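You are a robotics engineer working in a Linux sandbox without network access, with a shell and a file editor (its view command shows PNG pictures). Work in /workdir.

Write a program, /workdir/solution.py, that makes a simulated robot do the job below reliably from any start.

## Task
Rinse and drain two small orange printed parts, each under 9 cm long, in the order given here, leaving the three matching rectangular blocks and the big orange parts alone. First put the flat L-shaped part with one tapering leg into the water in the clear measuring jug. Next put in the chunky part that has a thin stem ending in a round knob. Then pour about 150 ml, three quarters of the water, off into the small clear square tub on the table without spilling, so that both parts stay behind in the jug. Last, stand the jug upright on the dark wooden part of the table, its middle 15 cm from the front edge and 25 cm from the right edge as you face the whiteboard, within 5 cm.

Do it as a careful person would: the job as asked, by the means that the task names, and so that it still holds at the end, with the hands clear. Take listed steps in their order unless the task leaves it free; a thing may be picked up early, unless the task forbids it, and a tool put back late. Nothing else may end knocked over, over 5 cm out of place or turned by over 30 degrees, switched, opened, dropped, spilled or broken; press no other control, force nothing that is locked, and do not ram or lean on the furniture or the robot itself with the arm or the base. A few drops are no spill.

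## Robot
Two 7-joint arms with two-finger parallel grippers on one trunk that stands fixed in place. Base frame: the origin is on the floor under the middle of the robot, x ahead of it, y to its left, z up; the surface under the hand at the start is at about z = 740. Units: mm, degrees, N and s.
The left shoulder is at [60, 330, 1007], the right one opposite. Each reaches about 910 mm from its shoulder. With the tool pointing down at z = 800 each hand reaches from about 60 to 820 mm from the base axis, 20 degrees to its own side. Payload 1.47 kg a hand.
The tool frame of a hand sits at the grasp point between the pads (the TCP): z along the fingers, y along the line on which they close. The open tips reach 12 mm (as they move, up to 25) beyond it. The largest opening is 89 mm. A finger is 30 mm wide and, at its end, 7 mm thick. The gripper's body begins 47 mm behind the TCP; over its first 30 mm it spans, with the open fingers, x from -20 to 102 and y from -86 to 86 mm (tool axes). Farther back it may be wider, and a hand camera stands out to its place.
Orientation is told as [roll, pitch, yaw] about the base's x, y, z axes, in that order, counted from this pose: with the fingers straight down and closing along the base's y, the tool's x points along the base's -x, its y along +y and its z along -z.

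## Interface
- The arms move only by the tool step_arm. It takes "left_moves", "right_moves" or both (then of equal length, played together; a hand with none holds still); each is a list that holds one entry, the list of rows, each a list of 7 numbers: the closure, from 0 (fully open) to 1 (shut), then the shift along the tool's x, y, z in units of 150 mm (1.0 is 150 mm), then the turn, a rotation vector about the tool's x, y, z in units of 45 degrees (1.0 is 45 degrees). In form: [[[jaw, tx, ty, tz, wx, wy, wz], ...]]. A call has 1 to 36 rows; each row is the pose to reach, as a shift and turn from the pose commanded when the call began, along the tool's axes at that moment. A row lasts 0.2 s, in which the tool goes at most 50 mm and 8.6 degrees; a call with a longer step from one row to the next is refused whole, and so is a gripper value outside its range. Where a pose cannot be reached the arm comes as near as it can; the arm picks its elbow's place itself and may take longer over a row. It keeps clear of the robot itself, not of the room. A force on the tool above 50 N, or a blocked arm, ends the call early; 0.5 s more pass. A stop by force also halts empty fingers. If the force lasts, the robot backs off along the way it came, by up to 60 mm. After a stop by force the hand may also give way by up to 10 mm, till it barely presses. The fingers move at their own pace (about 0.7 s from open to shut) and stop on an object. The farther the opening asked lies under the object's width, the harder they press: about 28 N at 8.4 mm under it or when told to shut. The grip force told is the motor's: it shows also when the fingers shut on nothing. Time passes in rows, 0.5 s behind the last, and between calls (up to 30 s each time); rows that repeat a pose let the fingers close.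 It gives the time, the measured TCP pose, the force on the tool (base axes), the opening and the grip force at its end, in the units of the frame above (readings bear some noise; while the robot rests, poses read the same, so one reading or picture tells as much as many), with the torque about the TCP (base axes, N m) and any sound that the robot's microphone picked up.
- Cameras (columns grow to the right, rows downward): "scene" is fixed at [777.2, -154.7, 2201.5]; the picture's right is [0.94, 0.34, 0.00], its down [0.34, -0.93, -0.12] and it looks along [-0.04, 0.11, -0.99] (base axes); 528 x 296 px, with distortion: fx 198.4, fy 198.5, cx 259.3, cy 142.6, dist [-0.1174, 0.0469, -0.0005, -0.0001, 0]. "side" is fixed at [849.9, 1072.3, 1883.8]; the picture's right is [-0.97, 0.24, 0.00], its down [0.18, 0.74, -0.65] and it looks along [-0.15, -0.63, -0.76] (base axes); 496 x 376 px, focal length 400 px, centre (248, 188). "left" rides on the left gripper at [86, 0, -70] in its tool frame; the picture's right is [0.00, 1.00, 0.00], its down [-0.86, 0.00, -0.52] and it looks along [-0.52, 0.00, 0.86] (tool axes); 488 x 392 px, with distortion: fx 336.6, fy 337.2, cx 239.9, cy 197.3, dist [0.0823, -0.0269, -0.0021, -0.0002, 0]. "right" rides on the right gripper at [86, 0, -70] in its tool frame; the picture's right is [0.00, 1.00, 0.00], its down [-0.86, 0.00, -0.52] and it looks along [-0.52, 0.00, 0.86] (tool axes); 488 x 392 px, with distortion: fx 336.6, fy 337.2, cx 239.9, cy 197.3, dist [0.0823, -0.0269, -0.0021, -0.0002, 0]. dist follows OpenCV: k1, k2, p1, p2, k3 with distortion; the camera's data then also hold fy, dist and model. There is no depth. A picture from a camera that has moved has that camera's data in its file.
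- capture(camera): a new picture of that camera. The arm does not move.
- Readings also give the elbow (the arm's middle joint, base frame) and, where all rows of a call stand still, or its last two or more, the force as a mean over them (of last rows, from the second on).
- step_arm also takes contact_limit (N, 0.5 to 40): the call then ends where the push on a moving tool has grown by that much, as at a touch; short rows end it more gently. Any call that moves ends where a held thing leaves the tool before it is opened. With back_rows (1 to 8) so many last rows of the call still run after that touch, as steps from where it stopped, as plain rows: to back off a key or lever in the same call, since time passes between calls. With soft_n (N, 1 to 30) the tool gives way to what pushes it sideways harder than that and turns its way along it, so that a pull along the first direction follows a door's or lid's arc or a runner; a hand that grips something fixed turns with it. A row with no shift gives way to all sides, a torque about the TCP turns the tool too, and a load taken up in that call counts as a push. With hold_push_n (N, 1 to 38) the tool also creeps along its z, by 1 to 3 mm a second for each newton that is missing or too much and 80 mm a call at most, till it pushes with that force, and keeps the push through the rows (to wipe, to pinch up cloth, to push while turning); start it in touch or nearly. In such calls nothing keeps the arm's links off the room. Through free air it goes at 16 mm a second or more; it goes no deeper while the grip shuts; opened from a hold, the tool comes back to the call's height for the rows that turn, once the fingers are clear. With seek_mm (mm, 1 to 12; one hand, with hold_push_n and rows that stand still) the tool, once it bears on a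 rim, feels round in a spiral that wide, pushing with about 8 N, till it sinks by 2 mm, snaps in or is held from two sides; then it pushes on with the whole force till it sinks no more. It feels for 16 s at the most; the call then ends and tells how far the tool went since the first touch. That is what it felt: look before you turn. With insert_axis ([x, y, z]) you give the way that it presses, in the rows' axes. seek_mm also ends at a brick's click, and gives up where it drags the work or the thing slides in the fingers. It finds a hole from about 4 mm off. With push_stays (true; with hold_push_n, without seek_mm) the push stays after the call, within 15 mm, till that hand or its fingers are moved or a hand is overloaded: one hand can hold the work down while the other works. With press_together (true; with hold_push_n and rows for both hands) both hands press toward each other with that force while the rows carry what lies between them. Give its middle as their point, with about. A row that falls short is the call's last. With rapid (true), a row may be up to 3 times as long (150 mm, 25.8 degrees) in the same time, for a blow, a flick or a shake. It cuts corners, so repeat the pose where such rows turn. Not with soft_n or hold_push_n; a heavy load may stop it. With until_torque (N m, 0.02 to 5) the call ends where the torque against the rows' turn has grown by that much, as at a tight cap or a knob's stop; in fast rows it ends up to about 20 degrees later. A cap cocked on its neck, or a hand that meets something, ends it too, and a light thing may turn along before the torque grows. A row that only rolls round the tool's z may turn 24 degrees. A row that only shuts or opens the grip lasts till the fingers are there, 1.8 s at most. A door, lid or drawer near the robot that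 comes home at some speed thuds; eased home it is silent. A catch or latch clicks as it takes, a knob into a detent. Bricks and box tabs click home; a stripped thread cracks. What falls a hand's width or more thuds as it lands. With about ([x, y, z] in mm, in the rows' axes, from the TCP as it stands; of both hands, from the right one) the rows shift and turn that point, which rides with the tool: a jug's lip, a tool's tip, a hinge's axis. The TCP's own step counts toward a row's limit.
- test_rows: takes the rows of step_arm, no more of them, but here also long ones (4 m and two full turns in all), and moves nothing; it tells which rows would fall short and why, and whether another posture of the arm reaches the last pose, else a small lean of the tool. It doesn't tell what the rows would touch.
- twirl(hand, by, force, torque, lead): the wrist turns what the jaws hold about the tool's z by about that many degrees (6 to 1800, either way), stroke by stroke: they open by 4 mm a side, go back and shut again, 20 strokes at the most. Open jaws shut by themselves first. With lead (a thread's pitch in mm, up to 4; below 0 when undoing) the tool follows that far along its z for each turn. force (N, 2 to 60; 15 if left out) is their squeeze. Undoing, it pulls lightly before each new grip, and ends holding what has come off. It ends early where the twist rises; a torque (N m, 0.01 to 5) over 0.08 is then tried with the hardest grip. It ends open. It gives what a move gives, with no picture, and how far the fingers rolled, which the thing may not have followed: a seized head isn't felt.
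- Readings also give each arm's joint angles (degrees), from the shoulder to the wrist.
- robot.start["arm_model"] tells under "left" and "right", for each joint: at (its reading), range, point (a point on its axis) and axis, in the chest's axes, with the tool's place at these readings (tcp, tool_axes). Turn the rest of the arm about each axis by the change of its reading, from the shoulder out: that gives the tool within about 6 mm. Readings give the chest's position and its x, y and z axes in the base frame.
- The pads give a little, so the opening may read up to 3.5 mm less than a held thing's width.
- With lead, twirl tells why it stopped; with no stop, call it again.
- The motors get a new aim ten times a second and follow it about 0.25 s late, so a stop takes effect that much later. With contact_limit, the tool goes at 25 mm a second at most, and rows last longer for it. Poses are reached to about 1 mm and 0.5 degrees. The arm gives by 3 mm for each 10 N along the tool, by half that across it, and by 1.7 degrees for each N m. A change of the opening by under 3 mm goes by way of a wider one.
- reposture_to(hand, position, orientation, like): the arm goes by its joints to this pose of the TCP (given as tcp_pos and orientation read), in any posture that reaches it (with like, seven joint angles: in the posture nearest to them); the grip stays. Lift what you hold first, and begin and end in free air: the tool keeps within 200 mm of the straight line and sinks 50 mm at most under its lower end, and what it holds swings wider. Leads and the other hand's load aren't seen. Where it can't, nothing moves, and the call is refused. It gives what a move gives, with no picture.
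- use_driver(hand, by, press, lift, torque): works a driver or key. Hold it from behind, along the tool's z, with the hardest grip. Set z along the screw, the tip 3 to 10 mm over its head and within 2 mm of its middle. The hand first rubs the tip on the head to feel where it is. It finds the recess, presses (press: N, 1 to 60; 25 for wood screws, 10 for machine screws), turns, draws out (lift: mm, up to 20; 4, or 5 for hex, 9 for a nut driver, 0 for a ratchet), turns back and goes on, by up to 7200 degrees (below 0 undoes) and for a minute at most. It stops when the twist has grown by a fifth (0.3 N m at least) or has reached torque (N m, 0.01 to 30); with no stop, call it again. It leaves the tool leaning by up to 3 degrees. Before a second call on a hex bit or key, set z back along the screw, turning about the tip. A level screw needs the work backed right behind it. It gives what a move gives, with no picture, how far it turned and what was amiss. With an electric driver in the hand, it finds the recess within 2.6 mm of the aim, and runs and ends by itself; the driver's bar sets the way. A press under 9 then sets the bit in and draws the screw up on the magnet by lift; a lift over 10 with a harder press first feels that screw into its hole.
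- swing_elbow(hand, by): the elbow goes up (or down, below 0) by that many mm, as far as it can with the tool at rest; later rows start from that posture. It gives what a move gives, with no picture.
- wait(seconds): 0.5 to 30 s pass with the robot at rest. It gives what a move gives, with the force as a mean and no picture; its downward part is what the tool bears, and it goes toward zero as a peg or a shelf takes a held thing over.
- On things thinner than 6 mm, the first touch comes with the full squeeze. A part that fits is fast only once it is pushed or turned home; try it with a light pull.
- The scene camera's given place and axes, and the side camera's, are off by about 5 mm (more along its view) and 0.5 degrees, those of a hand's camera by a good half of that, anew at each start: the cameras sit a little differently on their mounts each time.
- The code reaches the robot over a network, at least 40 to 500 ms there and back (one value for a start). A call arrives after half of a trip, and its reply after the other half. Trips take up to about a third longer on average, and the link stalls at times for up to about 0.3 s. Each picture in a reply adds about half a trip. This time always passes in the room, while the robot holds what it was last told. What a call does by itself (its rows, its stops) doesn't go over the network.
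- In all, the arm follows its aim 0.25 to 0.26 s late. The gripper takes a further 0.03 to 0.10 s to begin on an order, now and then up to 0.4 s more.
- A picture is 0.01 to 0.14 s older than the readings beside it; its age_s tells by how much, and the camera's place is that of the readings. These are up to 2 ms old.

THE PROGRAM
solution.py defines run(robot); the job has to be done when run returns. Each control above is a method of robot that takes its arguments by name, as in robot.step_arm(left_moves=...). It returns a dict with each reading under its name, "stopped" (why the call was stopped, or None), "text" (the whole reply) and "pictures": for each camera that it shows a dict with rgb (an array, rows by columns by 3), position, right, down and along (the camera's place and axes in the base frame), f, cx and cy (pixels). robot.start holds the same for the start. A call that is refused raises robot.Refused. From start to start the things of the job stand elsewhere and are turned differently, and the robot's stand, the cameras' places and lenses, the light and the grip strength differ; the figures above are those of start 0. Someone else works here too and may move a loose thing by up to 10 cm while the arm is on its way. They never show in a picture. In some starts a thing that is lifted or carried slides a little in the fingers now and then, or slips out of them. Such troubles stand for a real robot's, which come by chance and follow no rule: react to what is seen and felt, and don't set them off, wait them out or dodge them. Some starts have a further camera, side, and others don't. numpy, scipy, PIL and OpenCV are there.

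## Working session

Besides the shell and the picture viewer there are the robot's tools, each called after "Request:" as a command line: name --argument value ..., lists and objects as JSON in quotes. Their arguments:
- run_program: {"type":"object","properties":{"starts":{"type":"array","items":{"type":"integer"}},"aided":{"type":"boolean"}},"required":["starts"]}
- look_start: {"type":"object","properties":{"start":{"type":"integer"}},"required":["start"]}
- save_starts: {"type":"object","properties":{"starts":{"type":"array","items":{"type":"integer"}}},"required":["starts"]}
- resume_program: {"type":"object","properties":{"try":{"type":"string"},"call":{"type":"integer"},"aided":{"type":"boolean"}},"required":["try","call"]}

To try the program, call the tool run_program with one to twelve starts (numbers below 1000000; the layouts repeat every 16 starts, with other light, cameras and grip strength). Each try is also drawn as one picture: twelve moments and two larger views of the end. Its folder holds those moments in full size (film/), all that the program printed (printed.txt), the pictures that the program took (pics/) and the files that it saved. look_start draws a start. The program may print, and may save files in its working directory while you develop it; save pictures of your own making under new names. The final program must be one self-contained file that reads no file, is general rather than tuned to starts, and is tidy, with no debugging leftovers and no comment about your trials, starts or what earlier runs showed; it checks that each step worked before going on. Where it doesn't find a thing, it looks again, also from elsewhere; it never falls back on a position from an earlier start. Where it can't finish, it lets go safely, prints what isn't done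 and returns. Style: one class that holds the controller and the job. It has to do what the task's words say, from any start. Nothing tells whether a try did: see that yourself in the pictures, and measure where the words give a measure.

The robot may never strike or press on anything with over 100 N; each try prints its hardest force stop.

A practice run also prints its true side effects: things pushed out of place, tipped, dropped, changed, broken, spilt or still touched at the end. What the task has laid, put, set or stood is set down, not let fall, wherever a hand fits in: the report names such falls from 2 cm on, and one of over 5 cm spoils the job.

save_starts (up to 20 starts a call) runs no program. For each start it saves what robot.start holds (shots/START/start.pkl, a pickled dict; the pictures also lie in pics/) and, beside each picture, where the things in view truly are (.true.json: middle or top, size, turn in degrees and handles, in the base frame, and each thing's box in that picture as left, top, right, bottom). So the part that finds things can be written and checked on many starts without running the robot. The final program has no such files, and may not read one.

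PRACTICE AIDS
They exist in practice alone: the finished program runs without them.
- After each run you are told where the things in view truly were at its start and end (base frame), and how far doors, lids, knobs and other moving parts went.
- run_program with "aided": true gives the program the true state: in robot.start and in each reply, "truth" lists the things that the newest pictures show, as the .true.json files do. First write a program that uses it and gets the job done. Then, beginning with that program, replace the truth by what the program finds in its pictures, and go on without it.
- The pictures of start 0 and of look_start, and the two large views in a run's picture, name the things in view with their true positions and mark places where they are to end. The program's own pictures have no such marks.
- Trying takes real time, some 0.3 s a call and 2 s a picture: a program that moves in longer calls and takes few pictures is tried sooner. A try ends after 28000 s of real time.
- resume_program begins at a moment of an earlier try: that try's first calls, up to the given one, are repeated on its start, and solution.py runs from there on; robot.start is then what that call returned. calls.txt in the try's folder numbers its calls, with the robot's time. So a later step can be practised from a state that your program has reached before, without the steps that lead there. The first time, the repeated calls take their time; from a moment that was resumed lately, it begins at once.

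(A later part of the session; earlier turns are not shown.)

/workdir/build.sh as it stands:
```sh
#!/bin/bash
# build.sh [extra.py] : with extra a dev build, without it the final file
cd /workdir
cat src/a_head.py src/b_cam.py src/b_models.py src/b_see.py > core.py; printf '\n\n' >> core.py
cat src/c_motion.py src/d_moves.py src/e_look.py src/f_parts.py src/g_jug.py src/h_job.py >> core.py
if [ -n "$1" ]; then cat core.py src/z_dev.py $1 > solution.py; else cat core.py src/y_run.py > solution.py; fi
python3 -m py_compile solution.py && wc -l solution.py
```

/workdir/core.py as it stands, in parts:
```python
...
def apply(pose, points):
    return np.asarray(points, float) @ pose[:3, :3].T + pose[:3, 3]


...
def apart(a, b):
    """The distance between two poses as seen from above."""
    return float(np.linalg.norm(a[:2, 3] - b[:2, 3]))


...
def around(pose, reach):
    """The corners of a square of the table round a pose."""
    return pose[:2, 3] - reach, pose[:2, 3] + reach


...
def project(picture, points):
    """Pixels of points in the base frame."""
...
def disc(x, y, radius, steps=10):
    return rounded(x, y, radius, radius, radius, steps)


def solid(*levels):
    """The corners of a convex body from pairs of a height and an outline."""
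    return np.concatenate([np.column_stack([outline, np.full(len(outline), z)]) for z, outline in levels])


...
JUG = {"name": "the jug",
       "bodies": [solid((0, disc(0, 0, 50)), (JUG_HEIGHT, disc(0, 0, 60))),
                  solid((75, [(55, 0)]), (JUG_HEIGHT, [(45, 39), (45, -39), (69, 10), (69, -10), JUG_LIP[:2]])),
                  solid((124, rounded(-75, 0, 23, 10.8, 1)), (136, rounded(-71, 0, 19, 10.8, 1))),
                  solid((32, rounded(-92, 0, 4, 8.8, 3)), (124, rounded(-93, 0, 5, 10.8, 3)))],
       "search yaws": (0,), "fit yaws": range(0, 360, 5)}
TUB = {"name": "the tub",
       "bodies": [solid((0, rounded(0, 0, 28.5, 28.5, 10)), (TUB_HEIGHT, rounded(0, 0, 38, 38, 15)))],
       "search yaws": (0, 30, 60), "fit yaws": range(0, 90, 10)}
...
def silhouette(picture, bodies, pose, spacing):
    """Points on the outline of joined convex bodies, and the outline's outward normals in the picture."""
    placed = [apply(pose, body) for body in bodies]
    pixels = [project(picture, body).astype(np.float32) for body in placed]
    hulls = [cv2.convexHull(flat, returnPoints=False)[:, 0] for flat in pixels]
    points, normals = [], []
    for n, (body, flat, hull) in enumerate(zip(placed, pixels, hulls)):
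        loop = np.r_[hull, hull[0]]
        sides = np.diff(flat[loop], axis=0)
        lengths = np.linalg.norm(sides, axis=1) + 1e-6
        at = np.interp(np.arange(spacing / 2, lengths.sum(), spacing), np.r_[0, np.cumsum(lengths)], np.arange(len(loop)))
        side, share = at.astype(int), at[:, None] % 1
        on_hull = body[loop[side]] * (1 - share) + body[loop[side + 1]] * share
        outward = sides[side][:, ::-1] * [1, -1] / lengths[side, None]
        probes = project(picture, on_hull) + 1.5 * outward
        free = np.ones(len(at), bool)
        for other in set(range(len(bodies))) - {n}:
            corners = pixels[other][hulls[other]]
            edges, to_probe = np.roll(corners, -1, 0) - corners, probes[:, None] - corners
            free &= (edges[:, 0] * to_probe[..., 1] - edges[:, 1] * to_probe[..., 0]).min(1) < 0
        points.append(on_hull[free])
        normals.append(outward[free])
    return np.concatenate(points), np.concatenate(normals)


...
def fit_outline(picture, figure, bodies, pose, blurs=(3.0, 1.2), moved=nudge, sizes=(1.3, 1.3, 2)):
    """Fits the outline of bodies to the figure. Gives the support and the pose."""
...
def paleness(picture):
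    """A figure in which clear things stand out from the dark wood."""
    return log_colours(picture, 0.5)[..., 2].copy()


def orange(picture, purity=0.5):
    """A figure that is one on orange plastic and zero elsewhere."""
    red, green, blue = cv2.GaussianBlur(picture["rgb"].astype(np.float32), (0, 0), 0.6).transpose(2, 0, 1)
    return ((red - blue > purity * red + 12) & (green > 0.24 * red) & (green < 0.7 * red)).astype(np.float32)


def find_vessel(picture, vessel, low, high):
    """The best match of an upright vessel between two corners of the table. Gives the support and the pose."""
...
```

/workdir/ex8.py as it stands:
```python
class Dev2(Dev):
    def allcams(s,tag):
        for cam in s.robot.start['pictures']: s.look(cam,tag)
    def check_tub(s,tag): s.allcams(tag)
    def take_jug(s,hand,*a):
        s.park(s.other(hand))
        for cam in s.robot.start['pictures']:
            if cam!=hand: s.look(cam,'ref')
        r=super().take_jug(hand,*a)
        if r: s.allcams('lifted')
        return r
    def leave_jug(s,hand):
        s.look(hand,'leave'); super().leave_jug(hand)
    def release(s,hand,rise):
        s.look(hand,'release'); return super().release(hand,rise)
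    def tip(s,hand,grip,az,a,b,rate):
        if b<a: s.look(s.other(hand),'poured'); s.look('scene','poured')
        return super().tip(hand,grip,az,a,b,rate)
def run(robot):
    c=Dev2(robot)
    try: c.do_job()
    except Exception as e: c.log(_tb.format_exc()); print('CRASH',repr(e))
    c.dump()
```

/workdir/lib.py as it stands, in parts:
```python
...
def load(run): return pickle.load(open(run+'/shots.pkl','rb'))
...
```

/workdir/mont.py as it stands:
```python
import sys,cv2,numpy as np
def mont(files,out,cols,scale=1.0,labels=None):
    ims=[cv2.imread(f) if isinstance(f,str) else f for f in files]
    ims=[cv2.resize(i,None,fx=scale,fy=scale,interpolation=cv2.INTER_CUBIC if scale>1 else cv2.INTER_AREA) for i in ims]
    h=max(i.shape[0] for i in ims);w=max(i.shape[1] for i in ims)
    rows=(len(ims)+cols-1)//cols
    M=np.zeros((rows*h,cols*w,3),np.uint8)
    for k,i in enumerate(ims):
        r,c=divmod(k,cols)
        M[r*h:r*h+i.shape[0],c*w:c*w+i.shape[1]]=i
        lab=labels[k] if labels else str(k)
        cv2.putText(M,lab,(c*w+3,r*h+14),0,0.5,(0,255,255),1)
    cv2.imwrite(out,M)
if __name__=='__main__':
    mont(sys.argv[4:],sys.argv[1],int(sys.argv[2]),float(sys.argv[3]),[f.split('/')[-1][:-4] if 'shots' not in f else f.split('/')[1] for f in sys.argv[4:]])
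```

View /workdir/v/s.png

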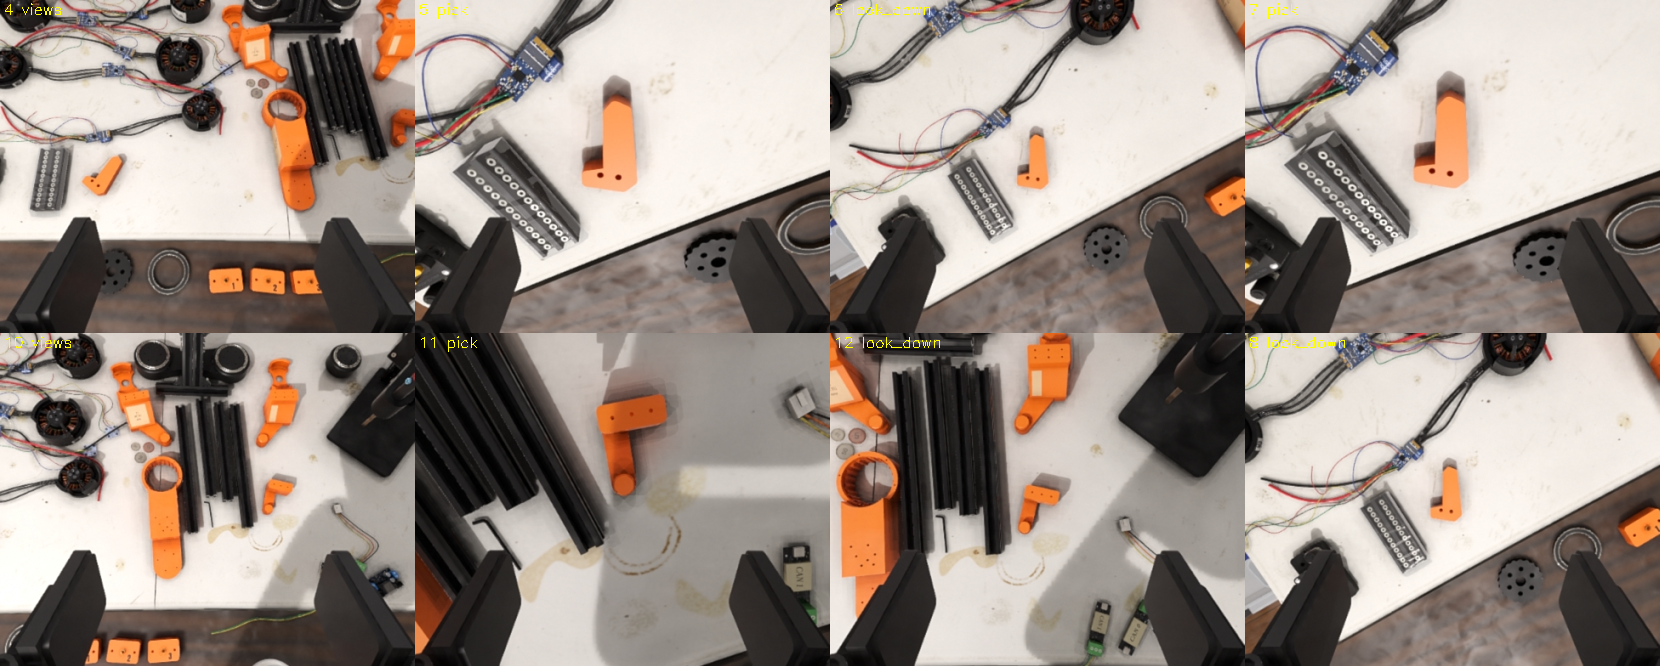

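```bash
cd /workdir && for s in 4 5 6 7 8 13; do echo "== $s"; grep -v "look\|reposture\|still there True\|locate the tub\|pinch plan" runs/012_start$s/log.txt | sed 's/array//g; s/  */ /g; s/printed //; s/the commanded.*//' | cut -c1-130 | grep -v "TRUTH\|pinched True\|weigh 1.5\|take True" | paste -sd'|' ; done; python3 - <<'E'
import pickle,numpy as np
S=pickle.load(open('runs/012_start1/shots.pkl','rb')); im=S[5]['rgb']; print(im[160,240],im[190,240],im[197,210],im[215,215],im[100,350],im[100,237])
E
```

```text
== 4
16 locate the jug (470 -133 -44) area 0|33 find the flat L-shaped part (673 212 -8) z 748|87 release [ 469. -130. 862.] 24.6 [0.3, 0.0, -0.3]|98 locate the jug (469 -132 -44) area 2066|108 find the chunky part with the knob (686 -128 -106) z 750|169 release [ 463. -128. 860.] 45.9 [-0.6, -0.1, -0.6]|180 locate the jug (475 -130 -45) area 3795|191 goal [ 432. -270.]|203 locate the jug (474 -129 -45) area 3772|203 hold ('right', ([-77., 0., 130.]), ([ 45., -2., 6., 127., -29., 61., -69.])) 14s|254 tip az -46 20.0 -> 50.0 [ 26. 10. 25. 107. 23. 63. -94.]|274 weigh 20.0 3.95 tool [337. 125. 978.] 21.6 [0.04, 0.0, -0.03]
== 5
15 locate the jug (480 -108 91) area 0|32 find the flat L-shaped part (703 180 -66) z 748|72 pinched False 88.7|78 find the flat L-shaped part (648 159 -78) z 748|138 release [ 482. -107. 862.] 24.4 [0.4, 0.3, -0.8]|150 locate the jug (481 -111 91) area 2118|158 find the chunky part with the knob (760 -176 162) z 750|221 release [ 483. -107. 862.] 46.2 [0.8, -0.5, 0.2]|232 locate the jug (482 -110 91) area 3939|243 goal [ 426. -270.]|254 locate the jug (482 -112 91) area 3909|254 hold ('left', ([-69., 0., 133.]), ([ 51., 42., -0., 60., 0., 77., -39.])) 9s|306 tip az 91 20.0 -> 50.0 [ 26. -7. -17. 134. 58. 59. -114.]|327 weigh 20.0 3.92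 tool [468. 111. 976.] 21.9 [0.1, -0.01, 0.01]
== 6
24 locate the jug (429 -211 91) area 0|42 find the flat L-shaped part (680 323 -9) z 748|96 release [ 429. -207. 861.] 24.5 [0.2, 0.0, -1.3]|106 locate the jug (432 -212 90) area 2130|114 find the chunky part with the knob (837 -290 11) z 750|174 release [ 440. -220. 861.] 18.0 [-0.4, 0.8, -0.8]|184 locate the jug (435 -215 90) area 3986|194 goal [ 377. -375.]|206 locate the jug (435 -215 90) area 3999|206 hold ('right', ([-77., 0., 130.]), ([-10., -12., -2., 137., 27., 63., 64.])) 16s|257 tip az 130 20.0 -> 50.0 [ 28. 12. 23. 103. -31. 73. 111.]|278 weigh 20.0 3.98 tool [470. -8. 980.] 21.5 [0.01, 0.01, 0.03]|289 tip az 130 50.0 -> 68.0 [ 40. 19. 23. 97. -46. 88. 124.]|292 weigh 2.0 3.30 tool [445. 22. 988.] 21.5 [0.08, 0.09, -0.02]
== 7
14 locate the jug (480 -13 91) area 0|28 find the flat L-shaped part (740 386 132) z 748|86 release [476. -18. 862.] 24.0 [-1.1, 0.9, -0.5]|96 locate the jug (484 -11 91) area 1992|105 find the chunky part with the knob (697 37 -23) z 750|143 STOP right [686. 28. 777.] [1.1, -0.5, 0.7] w 68.0 68.0 stopped in row 24 (right hand): the force on the tool changed by as mu|148 pinched False 88.7|153 find the chunky part with the knob (714 -12 -18) z 750|213 release [484. -14. 861.] 45.6 [0.0, 0.0, 0.3]|224 locate the jug (480 -10 91) area 3955|235 goal [ 429. -169.]|246 locate the jug (480 -11 90) area 3966|246 hold ('right', ([-77., 0., 130.]), ([ 21., -2., -4., 129., 32., 50., 88.])) 15s|300 tip az 130 20.0 -> 50.0 [ 48. 24. -1. 85. -25. 75. 104.]|321 weigh 20.0 3.96 tool [525. 28. 980.] 21.3 [0.03, 0.0, 0.02]|333 tip az 130 50.0 -> 68.0 [ 59. 30. -3. 80. -39. 86. 115.]
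== 8
13 locate the jug (430 -131 -52) area 0|28 find the flat L-shaped part (616 326 3) z 748|62 pinched False 89.1|66 find the flat L-shaped part (651 280 3) z 748|114 release [ 430. -128. 860.] 24.4 [0.2, 0.0, -1.1]|122 locate the jug (430 -131 -52) area 1966|130 find the chunky part with the knob (839 -137 -91) z 750|191 release [ 431. -130. 860.] 46.3 [1.1, 1.3, -0.8]|200 locate the jug (428 -131 -52) area 2949|209 goal [ 386. -273.]|219 locate the jug (430 -131 -52) area 2861|219 hold ('right', ([-77., 0., 130.]), ([ 48., -3., 6., 127., -26., 66., -60.])) 21s|262 tip az -52 20.0 -> 50.0 [ 25. 12. 31. 106. 21. 58. -84.]|282 weigh 20.0 3.97 tool [326. 157. 981.] 21.5 [-0.05, 0.0, 0.0]|293 tip az -52 50.0 -> 68.0 [ 14. 11. 30. 110. 43. 63. -105.]|295 weigh 2.0 3.58 tool [349. 126. 989.] 21.5 [-0.1, -0.09, 0.01]
== 13
14 locate the jug (415 -11 -114) area 0|30 find the flat L-shaped part (637 374 6) z 748|82 release [414. -7. 861.] 24.8 [-1.0, 0.0, -0.8]|92 locate the jug (414 -12 -114) area 2017|101 find the chunky part with the knob (671 9 23) z 750|160 release [416. -25. 862.] 17.8 [-0.1, 0.2, 0.2]|169 locate the jug (414 -8 -113) area 3375|179 goal [ 386. -172.]|190 locate the jug (414 -9 -113) area 3319|190 hold ('left', ([-77., 0., 130.]), ([ 25., 2., -4., 123., 29., 60., 72.])) 42s|243 tip az -113 20.0 -> 50.0 [ 12. -22. 11. 139. -23. 64. 100.]|264 weigh 20.0 4.03 tool [417. 268. 981.] 21.5 [-0.03, 0.03, 0.03]
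[255 167 105] [255 175 122] [160  62  27] [255 179 127] [249 241 235] [144 127 119]
```

```bash
cd /workdir && ls runs/012_start0/pics | tail -22 | paste -sd' '; cat runs/012_start0/pics/$(ls runs/012_start0/pics | grep json | tail -1) | head -c 600; python3 - <<'E'
import glob
from mont import mont
F=[]
for s in (0,4,5,7):
    f=sorted(glob.glob(f'runs/012_start{s}/pics/*.png'))[-8:]
    F+=[x for x in f if 'left' in x or 'right' in x]
mont(F,'v/s.png',4,0.8,[f.split('/')[1][4:]+' '+f.split('/')[-1] for f in F])
E
```

```text
116_right.json 116_right.png 117_left.json 117_left.png 118_side.json 118_side.png 120_scene.json 120_scene.png 121_right.json 121_right.png 122_left.json 122_left.png 123_side.json 123_side.png 127_scene.json 127_scene.png 128_right.json 128_right.png 129_left.json 129_left.png 130_side.json 130_side.png
{"position": [849.9, 1072.3, 1883.8], "right": [-0.9713, 0.2378, 0.0], "down": [0.1813, 0.7403, -0.6474], "along": [-0.154, -0.6288, -0.7622], "f": 399.7, "cx": 248.0, "cy": 188.0, "age_s": 0.023}
```

View /workdir/v/s.png

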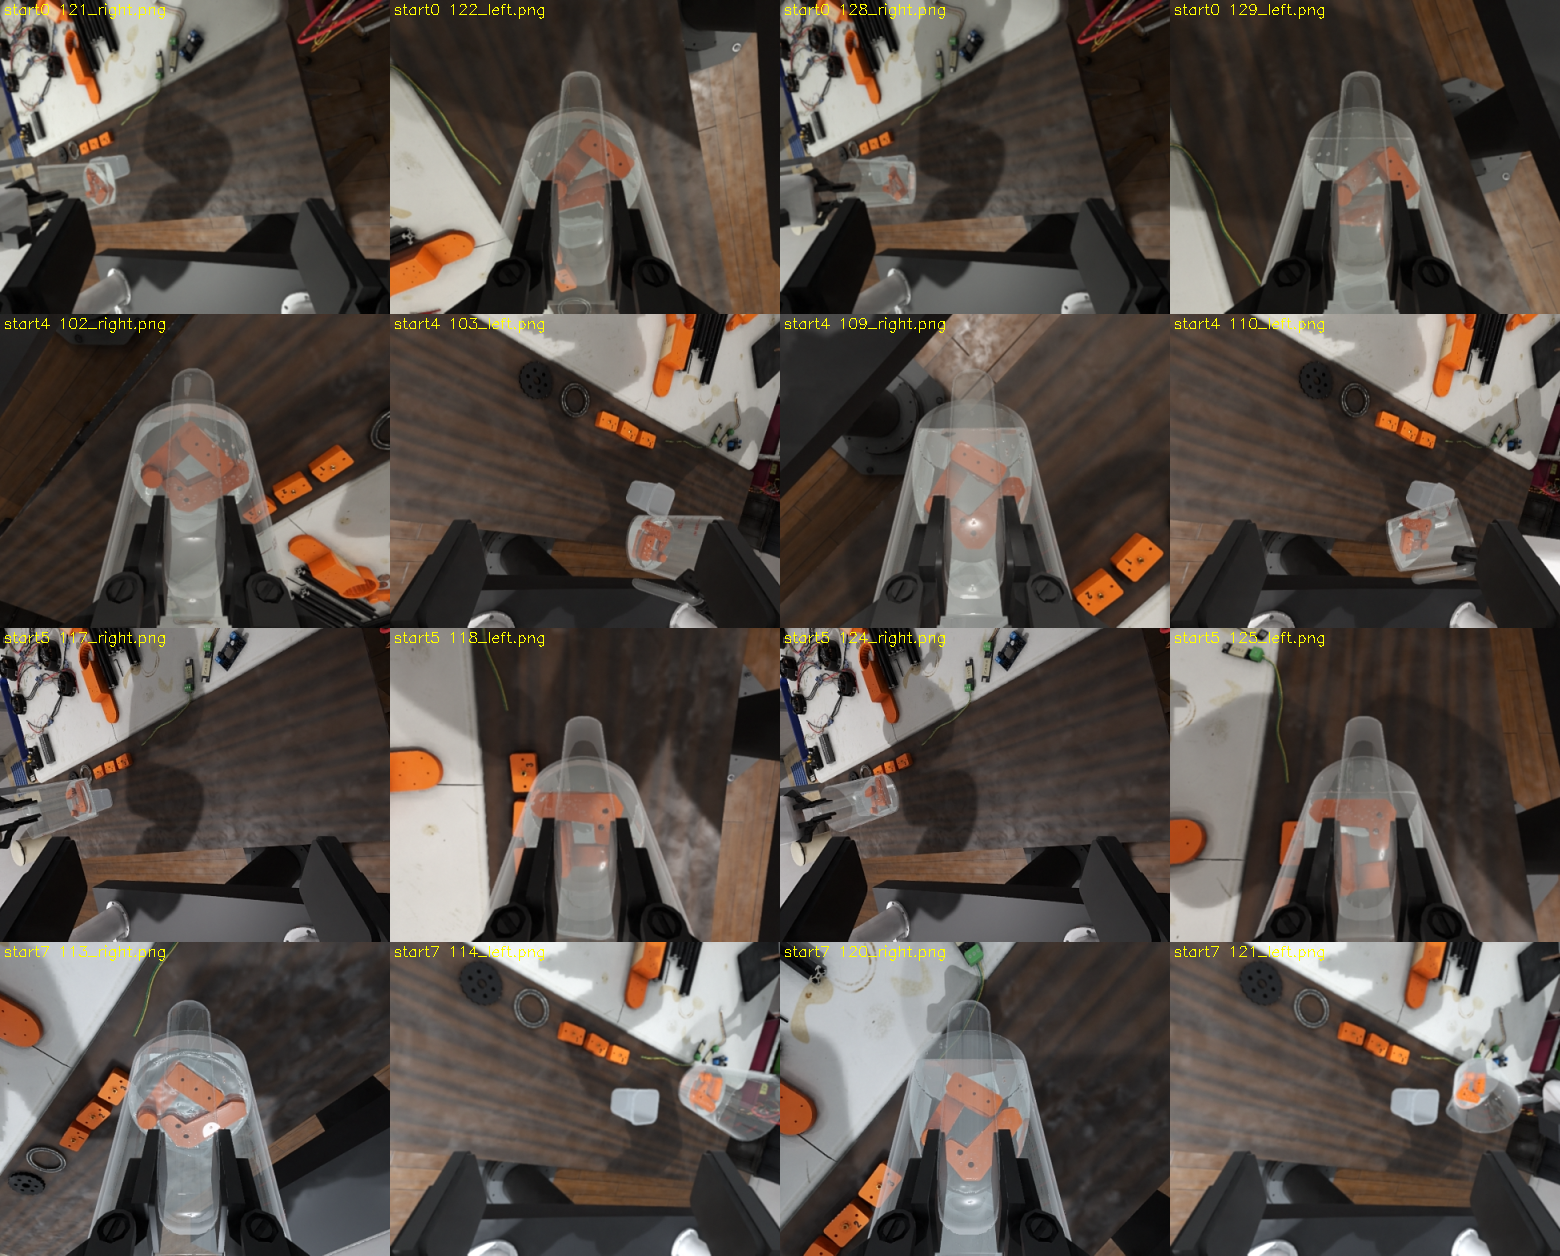

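```bash
cd /workdir && cat > q1.py <<'E'
import glob,json,pickle,re
exec(open('core.py').read())
from mont import mont
def load(f):
    p=json.load(open(f[:-4]+'.json')); p={k:(np.array(v) if isinstance(v,list) else v) for k,v in p.items()}; p['rgb']=cv2.imread(f)[...,::-1].copy(); p['cam']=f.split('_')[-1][:-4]; return p
def crop(p,pose,r=45,sc=2.2):
    u=project(p,apply(pose,[0,0,60])); return cv2.resize(cv2.getRectSubPix(p['rgb'][...,::-1].copy(),(2*r,2*r),(float(u[0]),float(u[1]))),None,fx=sc,fy=sc,interpolation=cv2.INTER_CUBIC)
def tubdata():
  for s in (0,4,5,6,7,8,13):
    S=pickle.load(open(f'runs/012_start{s}/shots.pkl','rb')); ref={p['cam']:p for p in S if p['tag']=='ref'}
    P=[load(f) for f in sorted(glob.glob(f'runs/012_start{s}/pics/*.png'))[-8:]]
    yield s,S[-1]['tub'],ref,{p['cam']:p for p in P[:4]},{p['cam']:p for p in P[4:]}
if __name__=='__main__':
  I=[];Lb=[]
  for s,tub,ref,hov,dry in tubdata():
    for cam in('scene','side'):
        for n,d in(('ref',ref),('hov',hov),('dry',dry)): I.append(crop(d[cam],tub,*((30,3.3) if cam=='scene' else (45,2.2)))); Lb.append(f'{s} {cam} {n}')
    line=f'{s}'
    for cam in ref:
        a,p0=find_vessel(ref[cam],TUB,*around(tub,60)); line+=f' | {cam} {a:.2f}'
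        for d in(hov,dry):
            a,p=find_vessel(d[cam],TUB,*around(p0,125)); line+=' %.2f(%.0f %.0f)'%(a,*(p-p0)[:2,3])
    print(line)
  mont(I,'v/s.png',6,1,Lb)
E
python3 q1.py
```

```text
0 | scene 0.79 0.67(3 2) 0.66(-4 1) | right 0.71 0.59(0 -0) 0.42(2 8) | side 0.81 0.84(0 -1) 0.84(0 -0)
4 | scene 0.84 0.84(1 -0) 0.79(0 -0) | left 0.80 0.75(-1 -1) 0.69(1 0) | side 0.56 0.82(-2 -1) 0.81(-2 -1)
5 | scene 0.80 0.78(-0 -0) 0.75(0 0) | right 0.79 0.49(-5 -0) 0.41(-21 -41) | side 0.82 0.51(19 -17) 0.48(-33 22)
6 | scene 0.86 0.81(-1 1) 0.64(92 -60) | left 0.85 0.85(0 -0) 0.86(-0 -0) | side 0.74 0.74(-0 0) 0.74(1 -1)Traceback (most recent call last):
  File "/workdir/q1.py", line 22, in <module>
    a,p=find_vessel(d[cam],TUB,*around(p0,125)); line+=' %.2f(%.0f %.0f)'%(a,*(p-p0)[:2,3])
        ~~~~~~~~~~~^^^^^^^^^^^^^^^^^^^^^^^^^^^^
  File "<string>", line 420, in find_vessel
  File "<string>", line 369, in fit_outline
  File "<string>", line 293, in climb
    res = _minimize_neldermead(fun, x0, args, callback, bounds=bounds,
                               **options)
    fxr = func(xr)
    fx = function(np.copy(x), *(wrapper_args + args))
  File "<string>", line 293, in <lambda>
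  File "<string>", line 370, in <lambda>
  File "<string>", line 339, in silhouette
IndexError: index 19 is out of bounds for axis 0 with size 19
```

View /workdir/v/s.png

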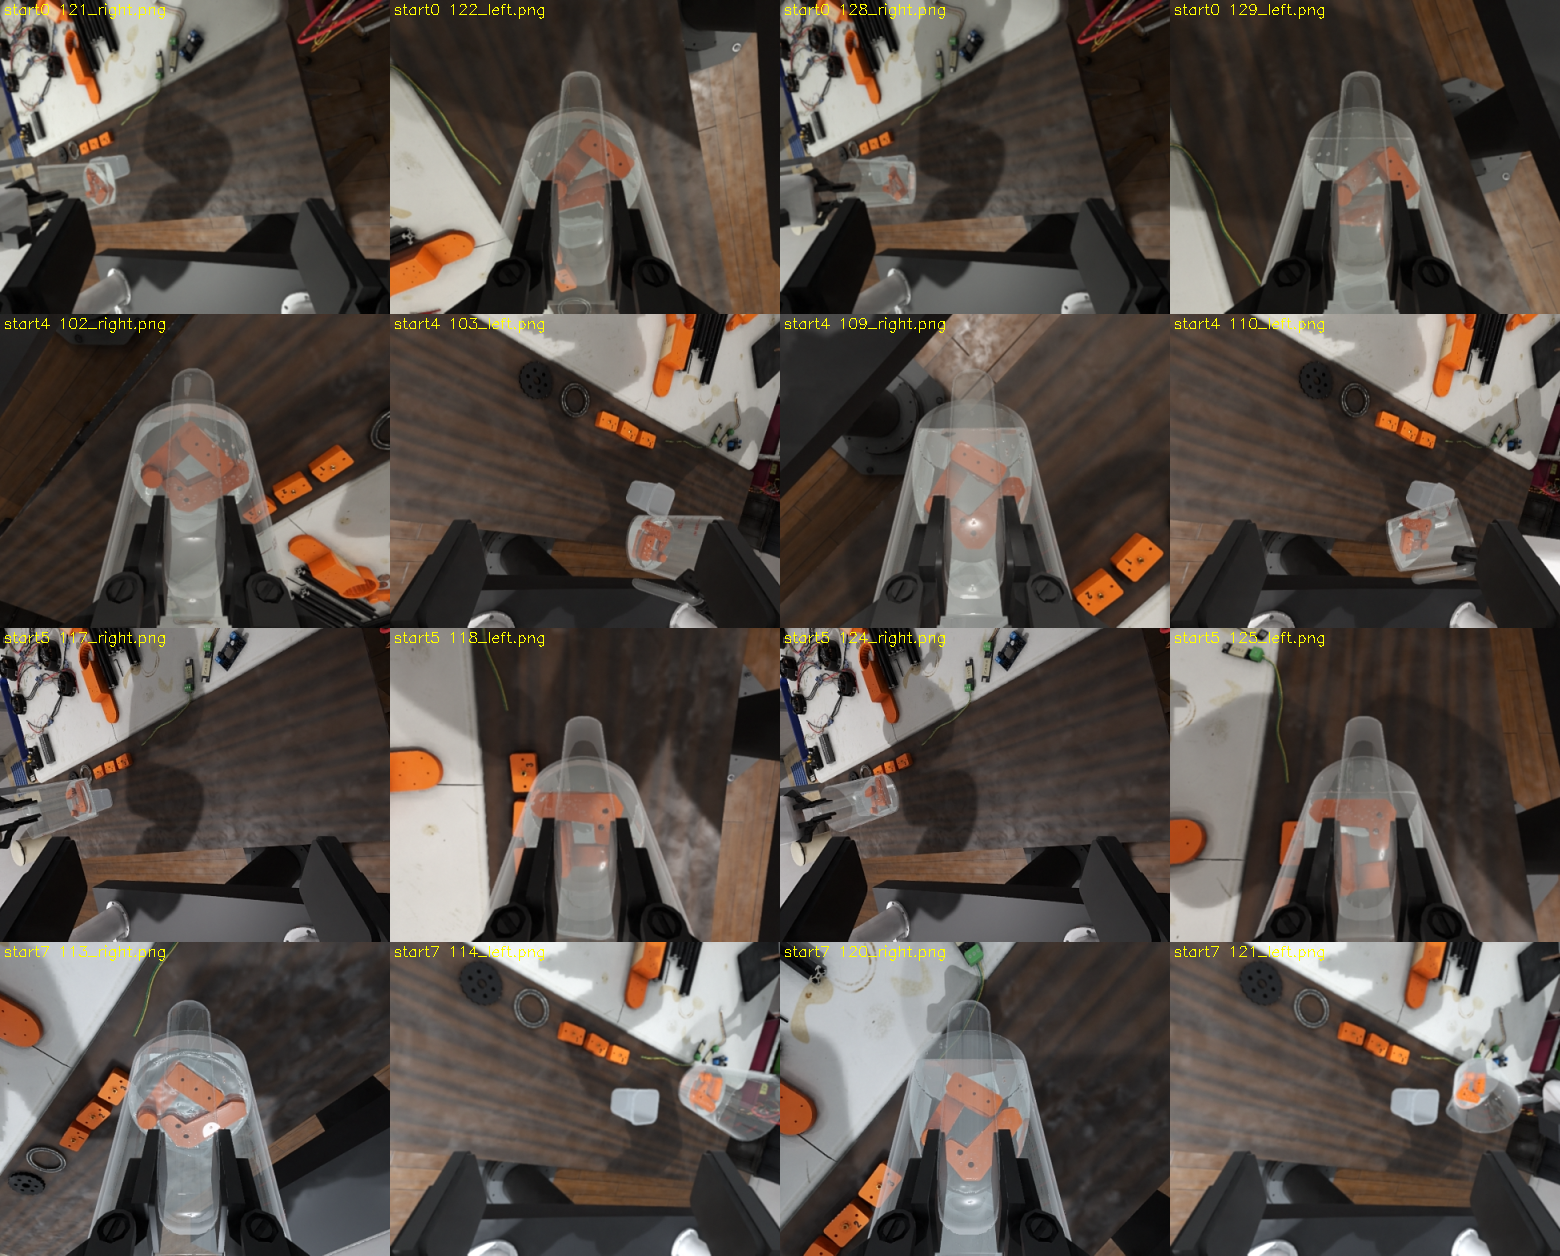

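```bash
cd /workdir && python3 - <<'E'
def sub(f,a,b):
    s=open(f).read(); assert s.count(a)==1,(f,a,s.count(a)); open(f,'w').write(s.replace(a,b))
sub('src/b_see.py','''        at = np.interp(np.arange(spacing / 2, lengths.sum(), spacing), np.r_[0, np.cumsum(lengths)], np.arange(len(loop)))
''','''        ends, count = np.r_[0, np.cumsum(lengths)], int(lengths.sum() / spacing) + 1
        at = np.interp((np.arange(count) + 0.5) / count * ends[-1], ends, np.arange(len(loop)))
''')
sub('src/b_see.py','''    """A figure that is one on orange plastic and zero elsewhere."""''','''    """A figure that is one on orange plastic, which pales in glaring light, and zero elsewhere."""''')
sub('src/b_see.py','''    return ((red - blue > purity * red + 12) & (green > 0.24 * red) & (green < 0.7 * red)).astype(np.float32)''',
'''    plain = (red - blue > purity * red + 12) & (green < 0.7 * red)
    glaring = (red > 240) & (red - blue > 80) & (red - green > 40)
    return ((plain | glaring) & (green > 0.24 * red)).astype(np.float32)''')
E
./build.sh ex8.py; python3 q1.py | tail -3; cat > q2.py <<'E'
import glob,pickle
exec(open('core.py').read())
from mont import mont
I=[];Lb=[];rng=np.random.default_rng(0)
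for s in (0,4,5,6,7,8,13):
    S=pickle.load(open(f'runs/012_start{s}/shots.pkl','rb'))
    for p in S:
        if p['tag']=='release' and p['readings'][p['cam']+'_gripper_width']>5:
            a,q=find_vessel(p,JUG,*around(p['jug'],130)); b,r=fit_outline(p,paleness(p),JUG['bodies'],p['jug'])
            im=p['rgb'][...,::-1].copy()
            for z,rad in((0,50),(30,52),(145,60)):
                for u in project(p,apply(p['jug'],solid((z,disc(0,0,rad))))): cv2.circle(im,(int(u[0]),int(u[1])),1,(0,255,0),-1)
            I.append(im); Lb.append('%d %.2f %.0f | %.2f %.0f'%(s,a,apart(q,p['jug']),b,apart(r,p['jug'])))
mont(I[:12],'v/s2.png',4,0.75,Lb)
E
python3 q2.py
```

```text
1159 solution.py
7 | scene 0.81 0.75(0 1) 0.69(2 2) | left 0.77 0.83(0 -1) 0.83(0 -1) | side 0.77 0.80(0 -1) 0.80(1 -1)
8 | scene 0.82 0.81(0 -0) 0.78(-0 0) | left 0.83 0.66(2 -1) 0.65(1 0) | side 0.80 0.85(0 -0) 0.85(0 -0)
13 | scene 0.76 0.70(-0 0) 0.69(2 -2) | right 0.61 0.73(2 -0) 0.73(2 -0) | side 0.44 0.67(-2 -1) 0.71(-0 -2)
```

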